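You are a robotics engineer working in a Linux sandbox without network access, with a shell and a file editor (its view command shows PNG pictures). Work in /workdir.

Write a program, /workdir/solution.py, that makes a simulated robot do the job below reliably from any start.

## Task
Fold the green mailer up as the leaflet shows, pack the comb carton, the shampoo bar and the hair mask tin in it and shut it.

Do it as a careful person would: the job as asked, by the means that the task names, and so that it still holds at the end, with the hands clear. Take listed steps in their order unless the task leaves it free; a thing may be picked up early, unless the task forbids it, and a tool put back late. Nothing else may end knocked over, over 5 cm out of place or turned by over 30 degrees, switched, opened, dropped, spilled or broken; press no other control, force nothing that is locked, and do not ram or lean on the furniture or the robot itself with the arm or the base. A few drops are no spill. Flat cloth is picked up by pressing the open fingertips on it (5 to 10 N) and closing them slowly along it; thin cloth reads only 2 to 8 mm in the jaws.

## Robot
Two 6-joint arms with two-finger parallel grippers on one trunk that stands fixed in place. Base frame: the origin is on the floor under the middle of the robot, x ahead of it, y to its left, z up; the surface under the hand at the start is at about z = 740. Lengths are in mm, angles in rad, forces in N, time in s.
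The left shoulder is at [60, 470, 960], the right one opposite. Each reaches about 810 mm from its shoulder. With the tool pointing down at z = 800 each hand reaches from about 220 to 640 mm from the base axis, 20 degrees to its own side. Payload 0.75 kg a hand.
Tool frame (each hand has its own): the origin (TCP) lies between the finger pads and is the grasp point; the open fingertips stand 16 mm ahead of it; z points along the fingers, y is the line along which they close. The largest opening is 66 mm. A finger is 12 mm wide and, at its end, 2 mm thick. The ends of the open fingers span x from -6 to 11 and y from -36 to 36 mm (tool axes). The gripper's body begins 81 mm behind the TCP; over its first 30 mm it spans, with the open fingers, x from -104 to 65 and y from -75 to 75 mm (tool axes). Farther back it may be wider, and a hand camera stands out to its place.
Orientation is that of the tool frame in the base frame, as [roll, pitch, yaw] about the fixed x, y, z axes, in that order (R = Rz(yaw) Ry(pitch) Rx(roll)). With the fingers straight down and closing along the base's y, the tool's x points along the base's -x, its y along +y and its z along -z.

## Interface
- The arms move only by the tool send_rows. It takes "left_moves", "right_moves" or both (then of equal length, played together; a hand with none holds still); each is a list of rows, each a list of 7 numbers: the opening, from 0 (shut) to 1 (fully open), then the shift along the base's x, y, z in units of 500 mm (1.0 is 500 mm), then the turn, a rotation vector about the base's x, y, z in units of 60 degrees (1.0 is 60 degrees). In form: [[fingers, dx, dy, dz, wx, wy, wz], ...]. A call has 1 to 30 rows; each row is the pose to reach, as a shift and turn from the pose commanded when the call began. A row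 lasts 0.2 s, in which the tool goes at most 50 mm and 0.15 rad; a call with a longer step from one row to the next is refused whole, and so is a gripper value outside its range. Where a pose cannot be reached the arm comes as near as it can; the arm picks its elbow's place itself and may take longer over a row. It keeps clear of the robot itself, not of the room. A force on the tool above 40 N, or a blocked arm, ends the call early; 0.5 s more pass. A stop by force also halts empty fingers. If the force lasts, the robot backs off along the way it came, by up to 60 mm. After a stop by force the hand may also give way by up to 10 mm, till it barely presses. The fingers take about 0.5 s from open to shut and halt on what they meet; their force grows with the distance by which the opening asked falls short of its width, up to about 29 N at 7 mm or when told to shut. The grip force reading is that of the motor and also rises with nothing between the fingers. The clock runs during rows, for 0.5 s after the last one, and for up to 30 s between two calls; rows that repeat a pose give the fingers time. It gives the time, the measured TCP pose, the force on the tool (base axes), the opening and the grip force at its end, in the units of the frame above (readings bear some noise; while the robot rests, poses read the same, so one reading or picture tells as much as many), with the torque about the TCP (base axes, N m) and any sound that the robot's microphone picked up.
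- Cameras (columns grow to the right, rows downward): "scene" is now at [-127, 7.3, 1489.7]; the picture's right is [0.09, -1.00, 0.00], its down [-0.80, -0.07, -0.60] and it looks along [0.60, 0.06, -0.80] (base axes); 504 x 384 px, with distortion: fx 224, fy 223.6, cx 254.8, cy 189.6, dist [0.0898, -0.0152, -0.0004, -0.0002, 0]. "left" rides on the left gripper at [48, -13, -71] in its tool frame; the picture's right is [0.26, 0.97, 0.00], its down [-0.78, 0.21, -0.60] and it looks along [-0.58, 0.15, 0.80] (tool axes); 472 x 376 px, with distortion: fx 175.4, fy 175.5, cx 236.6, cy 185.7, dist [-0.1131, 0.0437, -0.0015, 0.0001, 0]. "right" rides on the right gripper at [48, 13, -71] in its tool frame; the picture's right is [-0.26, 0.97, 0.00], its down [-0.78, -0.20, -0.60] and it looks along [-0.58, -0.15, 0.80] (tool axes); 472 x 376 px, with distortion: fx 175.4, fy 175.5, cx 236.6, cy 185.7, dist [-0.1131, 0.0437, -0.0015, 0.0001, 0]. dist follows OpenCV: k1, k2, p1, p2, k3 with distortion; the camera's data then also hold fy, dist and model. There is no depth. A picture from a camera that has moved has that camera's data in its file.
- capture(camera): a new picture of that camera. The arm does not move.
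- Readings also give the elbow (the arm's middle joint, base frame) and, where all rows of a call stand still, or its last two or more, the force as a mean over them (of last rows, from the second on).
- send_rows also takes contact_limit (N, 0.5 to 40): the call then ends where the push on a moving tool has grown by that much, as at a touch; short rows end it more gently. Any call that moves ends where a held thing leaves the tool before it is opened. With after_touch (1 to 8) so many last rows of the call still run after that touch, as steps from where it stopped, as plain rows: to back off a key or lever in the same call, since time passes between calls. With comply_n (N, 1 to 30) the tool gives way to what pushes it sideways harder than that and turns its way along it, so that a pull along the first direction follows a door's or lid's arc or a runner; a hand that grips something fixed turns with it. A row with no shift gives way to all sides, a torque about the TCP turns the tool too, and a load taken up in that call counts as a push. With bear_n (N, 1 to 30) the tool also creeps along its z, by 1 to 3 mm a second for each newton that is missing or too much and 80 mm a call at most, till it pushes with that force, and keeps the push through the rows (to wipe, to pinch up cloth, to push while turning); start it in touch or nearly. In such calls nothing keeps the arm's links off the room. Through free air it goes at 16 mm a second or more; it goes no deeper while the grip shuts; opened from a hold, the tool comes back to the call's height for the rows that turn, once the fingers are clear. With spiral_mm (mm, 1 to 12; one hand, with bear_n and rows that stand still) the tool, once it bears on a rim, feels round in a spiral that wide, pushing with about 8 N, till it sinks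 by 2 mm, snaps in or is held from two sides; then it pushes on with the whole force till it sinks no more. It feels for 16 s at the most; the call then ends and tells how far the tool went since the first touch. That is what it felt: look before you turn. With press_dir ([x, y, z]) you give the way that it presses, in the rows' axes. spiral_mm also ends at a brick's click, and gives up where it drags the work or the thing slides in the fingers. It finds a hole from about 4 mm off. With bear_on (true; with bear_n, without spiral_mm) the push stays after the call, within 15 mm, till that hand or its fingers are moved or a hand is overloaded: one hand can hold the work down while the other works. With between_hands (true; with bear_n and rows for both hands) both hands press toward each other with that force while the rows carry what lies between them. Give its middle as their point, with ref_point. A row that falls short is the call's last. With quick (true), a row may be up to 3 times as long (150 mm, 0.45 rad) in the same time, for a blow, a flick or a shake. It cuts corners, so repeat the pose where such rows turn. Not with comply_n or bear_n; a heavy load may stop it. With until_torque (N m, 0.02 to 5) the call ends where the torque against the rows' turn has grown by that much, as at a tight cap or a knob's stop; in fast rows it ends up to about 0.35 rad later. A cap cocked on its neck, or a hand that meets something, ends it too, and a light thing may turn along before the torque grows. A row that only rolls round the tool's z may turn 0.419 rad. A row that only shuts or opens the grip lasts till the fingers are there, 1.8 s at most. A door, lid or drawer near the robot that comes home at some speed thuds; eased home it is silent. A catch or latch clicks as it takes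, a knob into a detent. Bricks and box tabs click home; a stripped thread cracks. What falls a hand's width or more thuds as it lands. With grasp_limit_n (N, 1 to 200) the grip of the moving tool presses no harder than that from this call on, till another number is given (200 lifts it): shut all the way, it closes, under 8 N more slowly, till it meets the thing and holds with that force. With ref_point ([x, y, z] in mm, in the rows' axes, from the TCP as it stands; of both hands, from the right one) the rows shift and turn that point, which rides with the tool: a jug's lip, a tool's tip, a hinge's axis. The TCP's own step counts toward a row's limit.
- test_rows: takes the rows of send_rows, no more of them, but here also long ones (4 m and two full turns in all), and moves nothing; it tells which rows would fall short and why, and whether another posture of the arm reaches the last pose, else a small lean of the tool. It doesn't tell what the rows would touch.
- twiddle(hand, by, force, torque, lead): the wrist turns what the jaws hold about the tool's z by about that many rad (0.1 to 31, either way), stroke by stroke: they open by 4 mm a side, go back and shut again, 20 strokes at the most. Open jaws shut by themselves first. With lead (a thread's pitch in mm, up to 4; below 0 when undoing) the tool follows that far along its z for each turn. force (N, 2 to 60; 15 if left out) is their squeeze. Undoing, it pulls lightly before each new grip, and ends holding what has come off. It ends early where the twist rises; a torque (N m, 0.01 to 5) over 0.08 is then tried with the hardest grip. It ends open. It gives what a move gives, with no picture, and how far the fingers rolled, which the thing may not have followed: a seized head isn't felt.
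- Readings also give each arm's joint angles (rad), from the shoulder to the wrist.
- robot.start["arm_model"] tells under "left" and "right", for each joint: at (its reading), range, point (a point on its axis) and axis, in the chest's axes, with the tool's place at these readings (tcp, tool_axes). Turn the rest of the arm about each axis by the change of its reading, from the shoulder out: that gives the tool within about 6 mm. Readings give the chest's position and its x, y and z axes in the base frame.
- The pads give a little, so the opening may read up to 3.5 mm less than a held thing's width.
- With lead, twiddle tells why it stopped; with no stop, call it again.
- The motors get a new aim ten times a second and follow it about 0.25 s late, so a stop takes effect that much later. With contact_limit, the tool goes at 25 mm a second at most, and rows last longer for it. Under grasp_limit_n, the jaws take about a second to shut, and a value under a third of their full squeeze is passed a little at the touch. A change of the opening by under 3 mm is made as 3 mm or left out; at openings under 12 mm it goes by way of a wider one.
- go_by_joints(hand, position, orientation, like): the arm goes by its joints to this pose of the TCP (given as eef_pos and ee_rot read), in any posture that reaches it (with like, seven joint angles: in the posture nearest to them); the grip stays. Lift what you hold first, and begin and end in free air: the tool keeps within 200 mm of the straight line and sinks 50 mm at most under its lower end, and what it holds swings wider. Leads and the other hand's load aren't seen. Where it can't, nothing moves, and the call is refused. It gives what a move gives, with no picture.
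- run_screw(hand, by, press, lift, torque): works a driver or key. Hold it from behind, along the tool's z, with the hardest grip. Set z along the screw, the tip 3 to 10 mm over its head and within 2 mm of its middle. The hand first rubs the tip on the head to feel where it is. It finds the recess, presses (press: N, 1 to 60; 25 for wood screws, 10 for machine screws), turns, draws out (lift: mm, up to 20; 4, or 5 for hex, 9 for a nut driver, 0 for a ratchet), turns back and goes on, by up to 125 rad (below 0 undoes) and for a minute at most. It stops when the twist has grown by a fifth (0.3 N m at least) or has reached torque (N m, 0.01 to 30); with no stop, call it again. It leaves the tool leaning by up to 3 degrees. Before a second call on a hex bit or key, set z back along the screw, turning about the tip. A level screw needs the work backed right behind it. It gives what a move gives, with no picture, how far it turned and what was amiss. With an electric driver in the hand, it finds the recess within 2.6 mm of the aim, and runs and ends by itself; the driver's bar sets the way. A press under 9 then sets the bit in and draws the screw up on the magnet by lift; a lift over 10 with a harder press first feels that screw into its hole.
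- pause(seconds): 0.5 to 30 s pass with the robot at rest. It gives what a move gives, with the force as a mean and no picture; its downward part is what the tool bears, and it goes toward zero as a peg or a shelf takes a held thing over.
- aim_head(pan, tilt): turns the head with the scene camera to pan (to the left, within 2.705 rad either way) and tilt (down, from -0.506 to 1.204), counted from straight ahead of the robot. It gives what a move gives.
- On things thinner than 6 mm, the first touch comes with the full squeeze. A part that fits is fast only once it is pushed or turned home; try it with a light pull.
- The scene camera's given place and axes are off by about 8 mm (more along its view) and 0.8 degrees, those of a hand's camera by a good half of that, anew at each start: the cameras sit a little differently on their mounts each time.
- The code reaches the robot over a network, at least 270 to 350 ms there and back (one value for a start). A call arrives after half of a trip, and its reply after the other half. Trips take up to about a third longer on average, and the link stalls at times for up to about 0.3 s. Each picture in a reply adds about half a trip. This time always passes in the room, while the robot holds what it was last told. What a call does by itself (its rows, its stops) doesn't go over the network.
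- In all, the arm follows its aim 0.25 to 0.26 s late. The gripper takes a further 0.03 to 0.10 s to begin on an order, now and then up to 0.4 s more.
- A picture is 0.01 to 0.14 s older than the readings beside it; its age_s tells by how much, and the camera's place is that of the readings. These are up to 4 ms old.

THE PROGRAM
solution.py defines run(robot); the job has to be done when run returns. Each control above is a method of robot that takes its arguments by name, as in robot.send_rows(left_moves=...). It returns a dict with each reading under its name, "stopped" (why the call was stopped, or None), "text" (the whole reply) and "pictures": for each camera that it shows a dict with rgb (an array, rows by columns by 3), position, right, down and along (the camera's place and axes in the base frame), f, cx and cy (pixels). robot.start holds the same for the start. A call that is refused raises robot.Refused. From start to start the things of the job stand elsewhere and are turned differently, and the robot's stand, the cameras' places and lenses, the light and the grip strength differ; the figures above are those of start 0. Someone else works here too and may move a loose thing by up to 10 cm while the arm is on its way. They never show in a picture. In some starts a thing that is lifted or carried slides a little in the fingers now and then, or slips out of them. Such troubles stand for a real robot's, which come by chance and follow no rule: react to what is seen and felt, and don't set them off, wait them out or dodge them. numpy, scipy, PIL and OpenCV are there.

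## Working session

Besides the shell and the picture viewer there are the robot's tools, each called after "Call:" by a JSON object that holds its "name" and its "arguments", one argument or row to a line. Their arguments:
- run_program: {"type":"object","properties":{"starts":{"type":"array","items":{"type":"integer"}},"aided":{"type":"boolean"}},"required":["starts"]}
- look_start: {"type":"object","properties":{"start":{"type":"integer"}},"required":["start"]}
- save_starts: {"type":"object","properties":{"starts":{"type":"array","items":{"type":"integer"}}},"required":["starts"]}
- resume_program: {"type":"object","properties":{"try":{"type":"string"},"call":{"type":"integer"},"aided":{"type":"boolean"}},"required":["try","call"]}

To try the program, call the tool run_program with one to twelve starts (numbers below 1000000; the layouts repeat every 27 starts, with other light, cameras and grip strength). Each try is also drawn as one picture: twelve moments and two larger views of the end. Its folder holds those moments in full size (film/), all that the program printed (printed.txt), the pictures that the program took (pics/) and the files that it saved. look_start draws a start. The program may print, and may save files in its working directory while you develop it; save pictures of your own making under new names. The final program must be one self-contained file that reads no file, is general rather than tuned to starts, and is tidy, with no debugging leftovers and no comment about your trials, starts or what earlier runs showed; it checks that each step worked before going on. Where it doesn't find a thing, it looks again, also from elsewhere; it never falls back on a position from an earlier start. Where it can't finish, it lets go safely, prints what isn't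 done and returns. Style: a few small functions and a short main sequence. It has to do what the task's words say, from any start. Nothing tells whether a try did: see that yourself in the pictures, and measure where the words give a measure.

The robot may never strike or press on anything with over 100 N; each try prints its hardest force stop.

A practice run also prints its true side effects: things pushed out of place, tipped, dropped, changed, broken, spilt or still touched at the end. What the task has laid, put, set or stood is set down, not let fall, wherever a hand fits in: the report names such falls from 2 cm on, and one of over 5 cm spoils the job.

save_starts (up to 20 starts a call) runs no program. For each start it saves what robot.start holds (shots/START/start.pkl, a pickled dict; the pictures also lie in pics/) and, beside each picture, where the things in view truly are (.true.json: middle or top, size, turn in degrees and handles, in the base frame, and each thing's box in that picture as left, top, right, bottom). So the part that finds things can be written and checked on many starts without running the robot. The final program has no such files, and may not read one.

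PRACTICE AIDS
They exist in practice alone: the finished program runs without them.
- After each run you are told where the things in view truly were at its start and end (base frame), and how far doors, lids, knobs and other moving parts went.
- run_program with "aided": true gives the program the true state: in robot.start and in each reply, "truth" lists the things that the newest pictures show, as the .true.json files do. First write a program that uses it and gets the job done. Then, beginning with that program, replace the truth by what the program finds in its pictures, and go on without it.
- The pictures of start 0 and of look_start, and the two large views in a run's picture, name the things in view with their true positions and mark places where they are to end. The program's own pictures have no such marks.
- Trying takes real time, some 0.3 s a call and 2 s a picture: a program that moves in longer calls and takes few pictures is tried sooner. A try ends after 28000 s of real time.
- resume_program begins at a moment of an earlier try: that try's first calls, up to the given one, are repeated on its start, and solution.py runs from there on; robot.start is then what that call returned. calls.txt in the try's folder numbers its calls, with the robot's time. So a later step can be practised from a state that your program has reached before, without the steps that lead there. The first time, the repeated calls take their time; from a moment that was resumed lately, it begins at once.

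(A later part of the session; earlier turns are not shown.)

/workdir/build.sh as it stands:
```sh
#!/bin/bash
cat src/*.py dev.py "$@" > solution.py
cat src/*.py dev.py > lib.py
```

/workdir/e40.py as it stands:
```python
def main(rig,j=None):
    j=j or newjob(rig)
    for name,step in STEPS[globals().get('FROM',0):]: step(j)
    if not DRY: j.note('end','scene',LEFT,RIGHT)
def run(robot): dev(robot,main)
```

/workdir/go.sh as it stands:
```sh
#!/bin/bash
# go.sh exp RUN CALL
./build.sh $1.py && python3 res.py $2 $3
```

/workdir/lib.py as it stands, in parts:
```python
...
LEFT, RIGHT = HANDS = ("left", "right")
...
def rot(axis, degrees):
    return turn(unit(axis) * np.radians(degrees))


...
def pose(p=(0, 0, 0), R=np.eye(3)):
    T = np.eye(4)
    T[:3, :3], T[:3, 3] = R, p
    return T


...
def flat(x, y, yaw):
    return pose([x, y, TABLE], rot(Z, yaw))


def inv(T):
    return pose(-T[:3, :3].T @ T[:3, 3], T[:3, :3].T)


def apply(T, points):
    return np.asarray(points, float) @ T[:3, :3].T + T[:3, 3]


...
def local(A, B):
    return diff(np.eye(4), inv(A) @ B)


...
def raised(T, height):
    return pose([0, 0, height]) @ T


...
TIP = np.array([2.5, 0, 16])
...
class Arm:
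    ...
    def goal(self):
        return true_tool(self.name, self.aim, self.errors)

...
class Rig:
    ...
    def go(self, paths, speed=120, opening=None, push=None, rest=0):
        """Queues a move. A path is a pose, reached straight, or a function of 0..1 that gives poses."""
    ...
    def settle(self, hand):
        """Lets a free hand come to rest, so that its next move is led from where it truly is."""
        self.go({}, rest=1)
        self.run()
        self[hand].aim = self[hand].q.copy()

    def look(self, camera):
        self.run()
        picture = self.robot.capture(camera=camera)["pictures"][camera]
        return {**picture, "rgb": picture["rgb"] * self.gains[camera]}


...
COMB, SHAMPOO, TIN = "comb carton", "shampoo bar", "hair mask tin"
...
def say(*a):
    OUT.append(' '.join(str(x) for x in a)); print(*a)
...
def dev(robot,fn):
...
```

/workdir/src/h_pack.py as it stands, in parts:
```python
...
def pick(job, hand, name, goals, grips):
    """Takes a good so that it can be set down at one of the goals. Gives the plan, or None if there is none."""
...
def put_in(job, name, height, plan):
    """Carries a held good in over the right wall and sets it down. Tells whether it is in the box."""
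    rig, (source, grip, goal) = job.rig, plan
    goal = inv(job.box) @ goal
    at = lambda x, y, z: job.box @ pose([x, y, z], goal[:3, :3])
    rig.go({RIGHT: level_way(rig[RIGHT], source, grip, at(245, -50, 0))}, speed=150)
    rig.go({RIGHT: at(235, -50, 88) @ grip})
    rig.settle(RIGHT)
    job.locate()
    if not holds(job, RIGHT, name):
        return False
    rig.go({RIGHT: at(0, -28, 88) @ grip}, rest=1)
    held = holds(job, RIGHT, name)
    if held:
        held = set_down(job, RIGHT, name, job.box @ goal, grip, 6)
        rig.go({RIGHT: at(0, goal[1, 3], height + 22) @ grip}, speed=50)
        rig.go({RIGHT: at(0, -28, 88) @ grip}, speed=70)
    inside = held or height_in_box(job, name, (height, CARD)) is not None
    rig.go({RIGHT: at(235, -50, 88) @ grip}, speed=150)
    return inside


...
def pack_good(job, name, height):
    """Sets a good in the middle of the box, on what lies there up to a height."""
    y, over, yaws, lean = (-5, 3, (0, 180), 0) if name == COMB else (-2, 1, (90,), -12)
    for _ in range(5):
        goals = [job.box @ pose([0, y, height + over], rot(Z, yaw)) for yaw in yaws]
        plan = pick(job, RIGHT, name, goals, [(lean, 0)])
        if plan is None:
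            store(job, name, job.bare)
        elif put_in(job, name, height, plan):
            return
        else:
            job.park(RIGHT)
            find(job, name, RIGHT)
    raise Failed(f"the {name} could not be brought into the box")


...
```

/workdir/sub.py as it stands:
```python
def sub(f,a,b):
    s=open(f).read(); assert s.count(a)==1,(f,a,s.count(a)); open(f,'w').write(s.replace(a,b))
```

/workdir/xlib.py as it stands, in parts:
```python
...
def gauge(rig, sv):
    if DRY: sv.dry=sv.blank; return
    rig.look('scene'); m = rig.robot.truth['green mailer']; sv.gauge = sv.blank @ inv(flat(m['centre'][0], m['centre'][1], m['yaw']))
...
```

Call:
{"name": "resume_program", "arguments": {
  "try": "runs/100_start151",
  "call": 232,
  "aided": true
}}

```text
start 151: the program ran to its end; ended at 706 s after 33 calls; force stops 0; side effects: none; picture: runs/104_start151/film.png
truly, at the start (base frame, mm): green mailer middle [312.0, -93.0, 741.0], turned -67.0 degrees; comb carton middle [424.0, 241.0, 748.0], turned -109.0 degrees; green mailer inside top [315.0, -92.0, 743.0], turned -67.0 degrees; shampoo bar middle [603.0, 223.0, 750.0], turned -158.0 degrees; hair mask tin middle [333.0, 206.0, 749.0], turned 160.0 degrees; green mailer front wall middle [225.0, -131.0, 741.0], turned to 0.0 degrees (shut 90.0, open 0.0); green mailer left front ear middle [180.0, -23.0, 741.0], turned to -0.0 degrees (shut 90.0, open 0.0); green mailer left outer wall middle [261.0, 25.0, 741.0], turned to -0.0 degrees (shut 90.0, open 0.0); green mailer back wall middle [399.0, -56.0, 741.0], turned to -0.0 degrees (shut 90.0, open 0.0); green mailer right front ear middle [272.0, -237.0, 741.0], turned to -0.0 degrees (shut 90.0, open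 0.0); green mailer left lid wing middle [441.0, 81.0, 741.0], turned to 0.0 degrees (shut 90.0, open 0.0); green mailer right outer wall middle [363.0, -212.0, 741.0], turned to -0.0 degrees (shut 90.0, open 0.0); green mailer left wall top middle [245.0, 61.0, 741.0], turned to 0.0 degrees (shut 90.0, open 0.0); green mailer left back ear middle [351.0, 50.0, 741.0], turned to 0.0 degrees (shut 90.0, open 0.0); green mailer right back ear middle [443.0, -163.0, 741.0], turned to 0.0 degrees (shut 90.0, open 0.0); green mailer right wall top middle [378.0, -248.0, 741.0], turned to 0.0 degrees (shut 90.0, open 0.0)
truly, at the end (base frame, mm): green mailer middle [401.0, -20.0, 741.0], turned -91.0 degrees; comb carton middle [392.0, -21.0, 751.0], turned 89.0 degrees; green mailer inside top [405.0, -20.0, 743.0], turned -91.0 degrees; shampoo bar middle [317.0, -773.0, 750.0], turned 60.0 degrees; hair mask tin middle [320.0, -645.0, 749.0], turned 101.0 degrees; green mailer left lid wing middle [466.0, 87.0, 870.0], turned to 0.5 degrees (shut 90.0, open 0.0); green mailer left wall top middle [403.0, 70.0, 813.0], turned to 90.1 degrees (shut 90.0, open 0.0); green mailer right wall top middle [399.0, -110.0, 813.0], turned to 90.3 degrees (shut 90.0, open 0.0); green mailer left outer wall middle [403.0, 73.0, 777.0], turned to 89.6 degrees (shut 90.0, open 0.0); green mailer right lid wing middle [462.0, -130.0, 870.0], turned to 0.1 degrees (shut 90.0, open 0.0); green mailer right outer wall middle [399.0, -114.0, 777.0], turned to 89.6 degrees (shut 90.0, open 0.0); green mailer left inner wall middle [403.0, 66.0, 778.0], turned to 89.3 degrees (shut 90.0, open 0.0); green mailer right inner wall middle [399.0, -107.0, 778.0], turned to 89.1 degrees (shut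 90.0, open 0.0); green mailer right back ear middle [433.0, -111.0, 776.0], turned to 89.5 degrees (shut 90.0, open 0.0); green mailer lid middle [464.0, -21.0, 870.0], turned to -1.5 degrees (shut 90.0, open 0.0); green mailer front wall middle [342.0, -19.0, 777.0], turned to 89.7 degrees (shut 90.0, open 0.0)
truly, parts that move: green mailer front wall turns from 90 (shut) to 0 (open) degrees: 0 at the start, 0 to 90.1 on the way, 89.7 at the end; green mailer left front ear turns from 90 (shut) to 0 (open) degrees: -0 at the start, -0 to -0 on the way, -0 at the end; green mailer left outer wall turns from 90 (shut) to 0 (open) degrees: -0 at the start, -0 to 89.6 on the way, 89.6 at the end; green mailer back wall turns from 90 (shut) to 0 (open) degrees: -0 at the start, -0 to 89.3 on the way, 88.9 at the end; green mailer right front ear turns from 90 (shut) to 0 (open) degrees: -0 at the start, -0 to -0 on the way, -0 at the end; green mailer left lid wing turns from 90 (shut) to 0 (open) degrees: 0 at the start, 0 to 0.5 on the way, 0.5 at the end; green mailer right outer wall turns from 90 (shut) to 0 (open) degrees: -0 at the start, -0 to 89.6 on the way, 89.6 at the end; green mailer left wall top turns from 90 (shut) to 0 (open) degrees: 0 at the start, 0 to 90.1 on the way, 90.1 at the end
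```

```bash
cd /workdir; cat runs/104*/out.txt | cut -c1-250
```

```text
start box [-3.  -3.9 -0.1] z 741.0 tilt 0  [90.1, 89.3, -1.0] tip [319.3 -57.9 223. ] comb [622.4  45.4   8. ] t 0  g0
   [235] comb carton moved [-0.7 -5.3] err[-2.  -1.8] 0
picked box [0. 0. 0.] z 741.0 tilt 0  [90.1, 89.3, -1.0] tip [586.9  42.2  36.7] comb [626.2  51.9  42. ] t 0  g41
[[-1.  -0.   0.2  0. ]
 [ 0.  -1.  -0.  -8. ]
 [ 0.2  0.   1.  17. ]
 [ 0.   0.   0.   1. ]]
beside box [0. 0. 0.] z 741.0 tilt 0  [90.1, 89.3, -1.0] tip [198.7 -50.  111.7] comb [239.9 -50.8 108. ] t 13  g41
   [243] moved [-0.8  2.4 -0.4] fit0.73 err[-0.8  2.4 -0.4]
[243 682s] main box[399, -21, 741] -91 t0 | F90 rbe89 LO89 LT90 LI89 RO89 RT90 RI89 lid-1 Ltab85.3/2.5 Rtab85.3/2.5 | l [-187  -21  130] e[0 0 1] F[ 0  1 -2] g0 | r [200 -51 112] e[0 0 0] F[ 9  8 -5] g41
over box [0. 0. 0.] z 741.0 tilt 0  [90.1, 89.3, -1.0] tip [-36.9 -28.8 110.6] comb [  3.5 -29.9 108. ] t 12  g41
KEPT at call 245
down 0.50 box [0. 0. 0.] z 741.0 tilt 0  [90.1, 89.3, -1.0] tip [-36.7 -19.9  70.5] comb [  4.4 -20.9  68. ] t 13  g41
down 0.70 box [0. 0. 0.] z 741.0 tilt 0  [90.1, 89.3, -1.0] tip [-36.7 -14.8  54.1] comb [  4.3 -15.9  51. ] t 13  g41
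down 0.85 box [0. 0. 0.] z 742.0 tilt 1  [90.1, 89.3, -1.0] tip [-36.8 -11.8  42.6] comb [  3.2 -12.9  39. ] t 13  g41
down 1.00 box [-0.  1.  0.] z 744.0 tilt 2  [90.1, 89.3, -1.0] tip [-36.9  -8.   31.1] comb [ 3.2 -8.9 28. ] t 13  g41
open box [0. 0. 0.] z 743.0 tilt 2  [89.7, 88.7, -3.2] tip [-37.6  -7.2  30.8] comb [ 0.2 -9.  13. ] t 2  g48
up 0.15 box [-1.  2.  0.] z 741.0 tilt 0  [89.7, 88.9, -1.5] tip [-38.3 -10.5  44.8] comb [ 0.1 -7.  11. ] t 0  g48
up 0.30 box [-1.  2.  0.] z 741.0 tilt 0  [89.7, 88.9, -1.5] tip [-37.5 -14.3  56. ] comb [ 0.1 -7.  11. ] t 0  g48
up 0.50 box [-1.  2.  0.] z 741.0 tilt 0  [89.7, 88.9, -1.5] tip [-37.1 -18.4  72. ] comb [ 0.1 -7.  11. ] t 0  g48
up 1.00 box [-1.  2.  0.] z 741.0 tilt 0  [89.7, 88.9, -1.5] tip [-37.3 -27.8 113.2] comb [ 0.1 -7.  11. ] t 0  g48
out box [-1.  2.  0.] z 741.0 tilt 0  [89.7, 88.9, -1.5] tip [196.8 -48.9 112.4] comb [ 0.1 -7.  11. ] t 0  g48
```

```bash
cd /workdir; python3 - <<'E'
from sub import sub
f='src/h_pack.py'
sub(f,'''    rig.go({RIGHT: at(235, -50, 88) @ grip})
    rig.settle(RIGHT)''','''    rig.go({RIGHT: at(235, -50, 98) @ grip})
    rig.settle(RIGHT)''')
sub(f,'''    rig.go({RIGHT: at(0, -28, 88) @ grip}, rest=1)''','''    rig.go({RIGHT: at(0, -28, 98) @ grip}, rest=1)''')
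sub(f,'''        rig.go({RIGHT: at(0, goal[1, 3], height + 22) @ grip}, speed=50)
        rig.go({RIGHT: at(0, -28, 88) @ grip}, speed=70)''','''        rig.go({RIGHT: raised(job.box @ goal @ grip, 15)}, speed=50)
        rig.go({RIGHT: at(0, -28, 98) @ grip}, speed=70)''')
sub(f,'''    rig.go({RIGHT: at(235, -50, 88) @ grip}, speed=150)
    return inside''','''    rig.go({RIGHT: at(235, -50, 98) @ grip}, speed=150)
    return inside''')
sub(f,'''    """Sets a good in the middle of the box, on what lies there up to a height."""
    y, over, yaws, lean = (-5, 3, (0, 180), 0) if name == COMB else (-2, 1, (90,), -12)
    for _ in range(5):
        goals = [job.box @ pose([0, y, height + over], rot(Z, yaw)) for yaw in yaws]
        plan = pick(job, RIGHT, name, goals, [(lean, 0)])
''','''    """Sets a good in the middle of the box, on what lies there up to a height.

    The carton is held near one end and laid in with the other end first, as the hand would wedge deeper down."""
    y, over, pitch, yaws, grip = (-10, 13, 13, (0, 180), (0, 40)) if name == COMB else (-4, 1, 0, (90,), (-12, 0))
    for _ in range(5):
        goals = [job.box @ pose([0, y, height + over], rot(Z, yaw) @ rot(Y, -pitch)) for yaw in yaws]
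        plan = pick(job, RIGHT, name, goals, [grip])
''')
E
cat > e65.py <<'E'
def st(j,lab):
    j.rig.run(); n=j.rig.robot.n; j.rig.look('scene')
    T=j.rig.robot.truth; m=T['green mailer']; B=j.gauge@flat(m['centre'][0],m['centre'][1],m['yaw']); c=T[COMB]
    say(lab,'box',local(j.B0,B)[[0,1,5]],'z',m['centre'][2],'tilt',m['tilt'],'' if m['n']>n else '??',[T[k]['now'] for k in ('front wall','back wall','lid')],'tip',apply(inv(j.B0),apply(j.rig[RIGHT].tool,TIP)),'comb',apply(inv(j.B0),apply(j.gauge,c['centre'])),'t',c['tilt'],'' if c['n']>n else '?','g%.0f'%j.rig[RIGHT].gap)
    return B
def main(rig,j,grip,goal):
    at=lambda x,y,z: j.box@pose([x,y,z],goal[:3,:3])
    for Y0 in (-1,-14,2,-17):
        j.B0=j.box=st(j,'Y0 %d'%Y0)
        rig.go({RIGHT:at(0,-28,98)@grip})
        rig.go({RIGHT:at(0,Y0,16)@grip},speed=50,rest=2); st(j,'down')
        rig.go({},opening={RIGHT:48},rest=3); rig.run(grasp_limit_n=200); st(j,'open')
        rig.go({RIGHT:at(0,Y0,31)@grip},speed=50); st(j,'up')
        rig.go({RIGHT:at(0,-28,98)@grip},speed=70); j.box=st(j,'out')
def run(robot): dev(robot,main)
E
./go.sh e65 104_start151 245
```

```text
/workdir/runs/104_start151
```

Call:
{"name": "resume_program", "arguments": {
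  "try": "runs/104_start151",
  "call": 245,
  "aided": true
}}

```text
start 151: the program ran to its end; ended at 727 s after 36 calls; force stops 0; side effects: none; picture: runs/105_start151/film.png
truly, at the start (base frame, mm): green mailer middle [312.0, -93.0, 741.0], turned -67.0 degrees; comb carton middle [424.0, 241.0, 748.0], turned -109.0 degrees; green mailer inside top [315.0, -92.0, 743.0], turned -67.0 degrees; shampoo bar middle [603.0, 223.0, 750.0], turned -158.0 degrees; hair mask tin middle [333.0, 206.0, 749.0], turned 160.0 degrees; green mailer front wall middle [225.0, -131.0, 741.0], turned to 0.0 degrees (shut 90.0, open 0.0); green mailer left front ear middle [180.0, -23.0, 741.0], turned to -0.0 degrees (shut 90.0, open 0.0); green mailer left outer wall middle [261.0, 25.0, 741.0], turned to -0.0 degrees (shut 90.0, open 0.0); green mailer back wall middle [399.0, -56.0, 741.0], turned to -0.0 degrees (shut 90.0, open 0.0); green mailer right front ear middle [272.0, -237.0, 741.0], turned to -0.0 degrees (shut 90.0, open 0.0); green mailer left lid wing middle [441.0, 81.0, 741.0], turned to 0.0 degrees (shut 90.0, open 0.0); green mailer right outer wall middle [363.0, -212.0, 741.0], turned to -0.0 degrees (shut 90.0, open 0.0); green mailer left wall top middle [245.0, 61.0, 741.0], turned to 0.0 degrees (shut 90.0, open 0.0); green mailer left back ear middle [351.0, 50.0, 741.0], turned to 0.0 degrees (shut 90.0, open 0.0); green mailer right back ear middle [443.0, -163.0, 741.0], turned to 0.0 degrees (shut 90.0, open 0.0); green mailer right wall top middle [378.0, -248.0, 741.0], turned to 0.0 degrees (shut 90.0, open 0.0)
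truly, at the end (base frame, mm): green mailer middle [419.0, -14.0, 741.0], turned -96.0 degrees; comb carton middle [416.0, -15.0, 751.0], turned 85.0 degrees; green mailer inside top [423.0, -15.0, 743.0], turned -96.0 degrees; shampoo bar middle [317.0, -773.0, 750.0], turned 60.0 degrees; hair mask tin middle [320.0, -645.0, 749.0], turned 101.0 degrees; green mailer left wall top middle [428.0, 75.0, 813.0], turned to 90.0 degrees (shut 90.0, open 0.0); green mailer lid middle [482.0, -21.0, 870.0], turned to -1.5 degrees (shut 90.0, open 0.0); green mailer front wall middle [360.0, -8.0, 777.0], turned to 88.9 degrees (shut 90.0, open 0.0); green mailer left inner wall middle [428.0, 72.0, 778.0], turned to 89.4 degrees (shut 90.0, open 0.0); green mailer left outer wall middle [428.0, 79.0, 777.0], turned to 89.6 degrees (shut 90.0, open 0.0); green mailer left lid wing middle [492.0, 87.0, 870.0], turned to 0.5 degrees (shut 90.0, open 0.0); green mailer back wall middle [478.0, -20.0, 777.0], turned to 88.9 degrees (shut 90.0, open 0.0); green mailer tuck flap middle [486.0, -21.0, 959.0], turned to -0.2 degrees (shut 90.0, open 0.0); green mailer right wall top middle [410.0, -104.0, 813.0], turned to 90.2 degrees (shut 90.0, open 0.0); green mailer right inner wall middle [410.0, -100.0, 778.0], turned to 89.3 degrees (shut 90.0, open 0.0); green mailer right front ear middle [377.0, -101.0, 776.0], turned to 89.5 degrees (shut 90.0, open 0.0)
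truly, parts that move: green mailer front wall turns from 90 (shut) to 0 (open) degrees: 0 at the start, 0 to 90.1 on the way, 88.9 at the end; green mailer left front ear turns from 90 (shut) to 0 (open) degrees: -0 at the start, -0 to -0 on the way, -0 at the end; green mailer left outer wall turns from 90 (shut) to 0 (open) degrees: -0 at the start, -0 to 89.6 on the way, 89.6 at the end; green mailer back wall turns from 90 (shut) to 0 (open) degrees: -0 at the start, -0 to 89.3 on the way, 88.9 at the end; green mailer right front ear turns from 90 (shut) to 0 (open) degrees: -0 at the start, -0 to 89.5 on the way, 89.5 at the end; green mailer left lid wing turns from 90 (shut) to 0 (open) degrees: 0 at the start, 0 to 0.5 on the way, 0.5 at the end; green mailer right outer wall turns from 90 (shut) to 0 (open) degrees: -0 at the start, -0 to 89.6 on the way, 89.6 at the end; green mailer left wall top turns from 90 (shut) to 0 (open) degrees: 0 at the start, 0 to 90.1 on the way, 90 at the end
```

```bash
cd /workdir; cat runs/105*/out.txt | cut -c1-250
```

```text
Y0 -1 box [0. 0. 0.] z 741.0 tilt 0  [90.1, 89.3, -1.0] tip [-36.9 -28.8 110.6] comb [  3.5 -29.9 108. ] t 12  g41
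down box [-0.  2.  0.] z 747.0 tilt 5  [90.1, 89.3, -1.5] tip [-38.1  -1.4  30.7] comb [ 3.1 -2.9 29. ] t 11  g41
open box [-0.1  3.   0. ] z 746.0 tilt 4  [89.9, 88.9, -2.5] tip [-38.5  -0.6  30.8] comb [ 0. -1. 16.] t 4  g48
up box [-4.2 11.9 -4. ] z 741.0 tilt 0  [89.9, 89.1, -1.6] tip [-37.7  -0.2  45.6] comb [-3.1  7.9 11. ] t 0  g48
out box [-4.2 11.9 -4. ] z 741.0 tilt 0  [89.9, 89.1, -1.5] tip [-36.7 -27.  112.8] comb [-3.1  7.9 11. ] t 0  g48
Y0 -14 box [-4.2 11.9 -4. ] z 741.0 tilt 0  [89.9, 89.1, -1.5] tip [-36.7 -27.  112.8] comb [-3.1  7.9 11. ] t 0  g48
down box [ 0.2 -2.   0. ] z 741.0 tilt 0  [89.2, 88.9, -2.7] tip [-38.4 -13.3  31.6] comb [ 1.5 -5.9 11. ] t 0  g48
open box [ 0.3 -3.   1. ] z 741.0 tilt 0  [89.2, 88.8, -2.7] tip [-38.  -13.6  31.4] comb [ 1.6 -6.9 11. ] t 0  g48
up box [ 1.3 -2.9  1. ] z 741.0 tilt 0  [89.2, 88.9, -1.5] tip [-37.5 -14.3  45.8] comb [ 1.6 -6.9 11. ] t 0  g48
out box [ 1.3 -2.9  1. ] z 741.0 tilt 0  [89.2, 88.9, -1.5] tip [-37.6 -28.1 111.5] comb [ 1.6 -6.9 11. ] t 0  g48
Y0 2 box [ 1.3 -2.9  1. ] z 741.0 tilt 0  [89.2, 88.9, -1.5] tip [-37.6 -28.1 111.5] comb [ 1.6 -6.9 11. ] t 0  g48
down box [-0.1  1.   0. ] z 749.0 tilt 7  [89.2, 88.9, -1.6] tip [-38.1   2.5  29.5] comb [ 0.1 -2.  19. ] t 7  g48
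open box [-0.3  4.   0. ] z 747.0 tilt 5  [89.2, 88.9, -1.7] tip [-38.4   3.   29.4] comb [ 0.9  1.1 17. ] t 5  g48
up box [-3.  14.8 -2. ] z 741.0 tilt 0  [89.2, 88.9, -1.5] tip [-38.9   3.   45.8] comb [-2.8 11.8 11. ] t 0  g48
out box [-3.  14.8 -2. ] z 741.0 tilt 0  [89.2, 88.9, -1.5] tip [-38.2 -28.  112.7] comb [-2.8 11.8 11. ] t 0  g48
Y0 -17 box [-3.  14.8 -2. ] z 741.0 tilt 0  [89.2, 88.9, -1.5] tip [-38.2 -28.  112.7] comb [-2.8 11.8 11. ] t 0  g48
down box [-1.6 -4.2  0. ] z 741.0 tilt 0  [88.9, 88.9, -2.6] tip [-37.5 -15.4  30.9] comb [-0.3 -7.1 11. ] t 0  g48
open box [-1.6 -4.2  0. ] z 741.0 tilt 0  [88.9, 88.9, -2.5] tip [-37.8 -15.4  30.8] comb [-0.3 -7.1 11. ] t 0  g48
up box [-1.6 -4.2  0. ] z 741.0 tilt 0  [88.9, 88.9, -1.5] tip [-36.9 -16.5  45.8] comb [-0.3 -7.1 11. ] t 0  g48
out box [-1.6 -4.2  0. ] z 741.0 tilt 0  [88.9, 88.9, -1.5] tip [-38.  -27.6 111.2] comb [-0.3 -7.1 11. ] t 0  g48
```

```bash
cd /workdir; ./build.sh e40.py; cat mc.py | head -40; time python3 mc.py 27 2>&1 | tail -32
```

```text
# mc.py N : least joint margins per function, with random calibration errors and a mailer that lies a little off
import sys,glob,pickle,json
N=int(sys.argv[1]); sys.argv=['dry.py','e40.py','L']
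s=open('dry.py').read(); exec(s[:s.index("if sys.argv[2]=='L'")])
Rig.go=_go0; rng=np.random.default_rng(1); RES={}
def run0(self,**o):
    self.queue=[]
    for h in HANDS: self[h].q=self[h].aim.copy()
Rig.run=run0; tell=lambda *a,**k:None; say=lambda *a:None
def caller():
    f=sys._getframe(2)
    while f.f_code.co_name in('travel','hover','trace','park','back_off','watch','carry','tilt'): f=f.f_back
    return '%s:%d'%(f.f_code.co_name,f.f_lineno)
M=[9,None]
def margin(q):
    m=_margin(q)
    if sys._getframe(1).f_code.co_name=='go':
        if m<M[0]: M[:]=m,q
        return 1
    return m
def go(self,paths,*a,**k):
    M[:]=9,None; c=caller()
    try: _go0(self,paths,*a,**k)
    except Failed: M[0]=-1
    if M[1] is not None: RES.setdefault(c+' '+''.join(h[0] for h in paths),[]).append(tuple(M))
Rig.go=go
def loc(self,*a):
    if not hasattr(self,'nom') or apart(self.box,self.last)>15: self.nom=self.box
    self.box=self.last=slid(self.nom,*(rng.normal(size=3)*[7,7,3.5])) if rng.random()<0.5 else self.box
Job.locate=loc
for i in range(N):
    k=ideal(i%27); j=k['j']; JOB[0]=j
    for h in HANDS: j.rig[h].errors=rng.normal(size=18)*ERROR_SPREAD*np.r_[[.7]*6,[.5]*12]
    j.goods={g:flat(*sp,rng.uniform(0,180)) for g,sp in zip(GOODS,[(350,-770),(350,-640),(480,-640)])}; j.bare=STORE
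    try:
        for name,step in STEPS[1:]: step(j)
    except Failed as e: print(i,e)
for c,v in RES.items():
    m=np.array([x[0] for x in v])
    if m.min()<0.08: print(c,'n',len(m),'bad',(m<0.02).sum(),'min %.2f med %.2f'%(m.min(),np.median(m)),np.degrees(v[m.argmin()][1]).astype(int))
take_handle:990 r n 27 bad 1 min -0.00 med 0.56 [ 21  70  39  42  93 -27]
take_handle:991 r n 27 bad 1 min -0.05 med 0.56 [ 21  73  38  42  91 -28]
take_handle:992 r n 27 bad 1 min -0.05 med 0.59 [ 21  72  38  42  91 -28]
take_handle:993 r n 27 bad 1 min -0.01 med 0.61 [ 23  70  43  43  88 -29]
take_handle:997 r n 27 bad 0 min 0.04 med 0.36 [ 24  67  46  41  87 -29]
fold_back_ear:1102 l n 27 bad 0 min 0.07 med 0.23 [  28   66   38   56   69 -119]
fold_back_ear:1103 l n 27 bad 0 min 0.04 med 0.18 [  30   67   44   58   63 -124]
fold_back_ear:1108 l n 81 bad 0 min 0.05 med 0.22 [  30   66   45   59   63 -125]
set_down:1375 r n 81 bad 0 min 0.07 med 0.32 [ 54  66  33  -6  89 -34]
put_in:1469 r n 81 bad 0 min 0.07 med 0.32 [ 54  66  33  -6  89 -34]
crease_tuck:1536 r n 27 bad 1 min -0.00 med 0.30 [ 43  32 123 175  67 -89]
crease_tuck:1537 r n 27 bad 1 min -0.00 med 0.30 [ 43  31 124 175  66 -89]
real	1m5.549s
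user	1m5.032s
sys	0m0.153s
```

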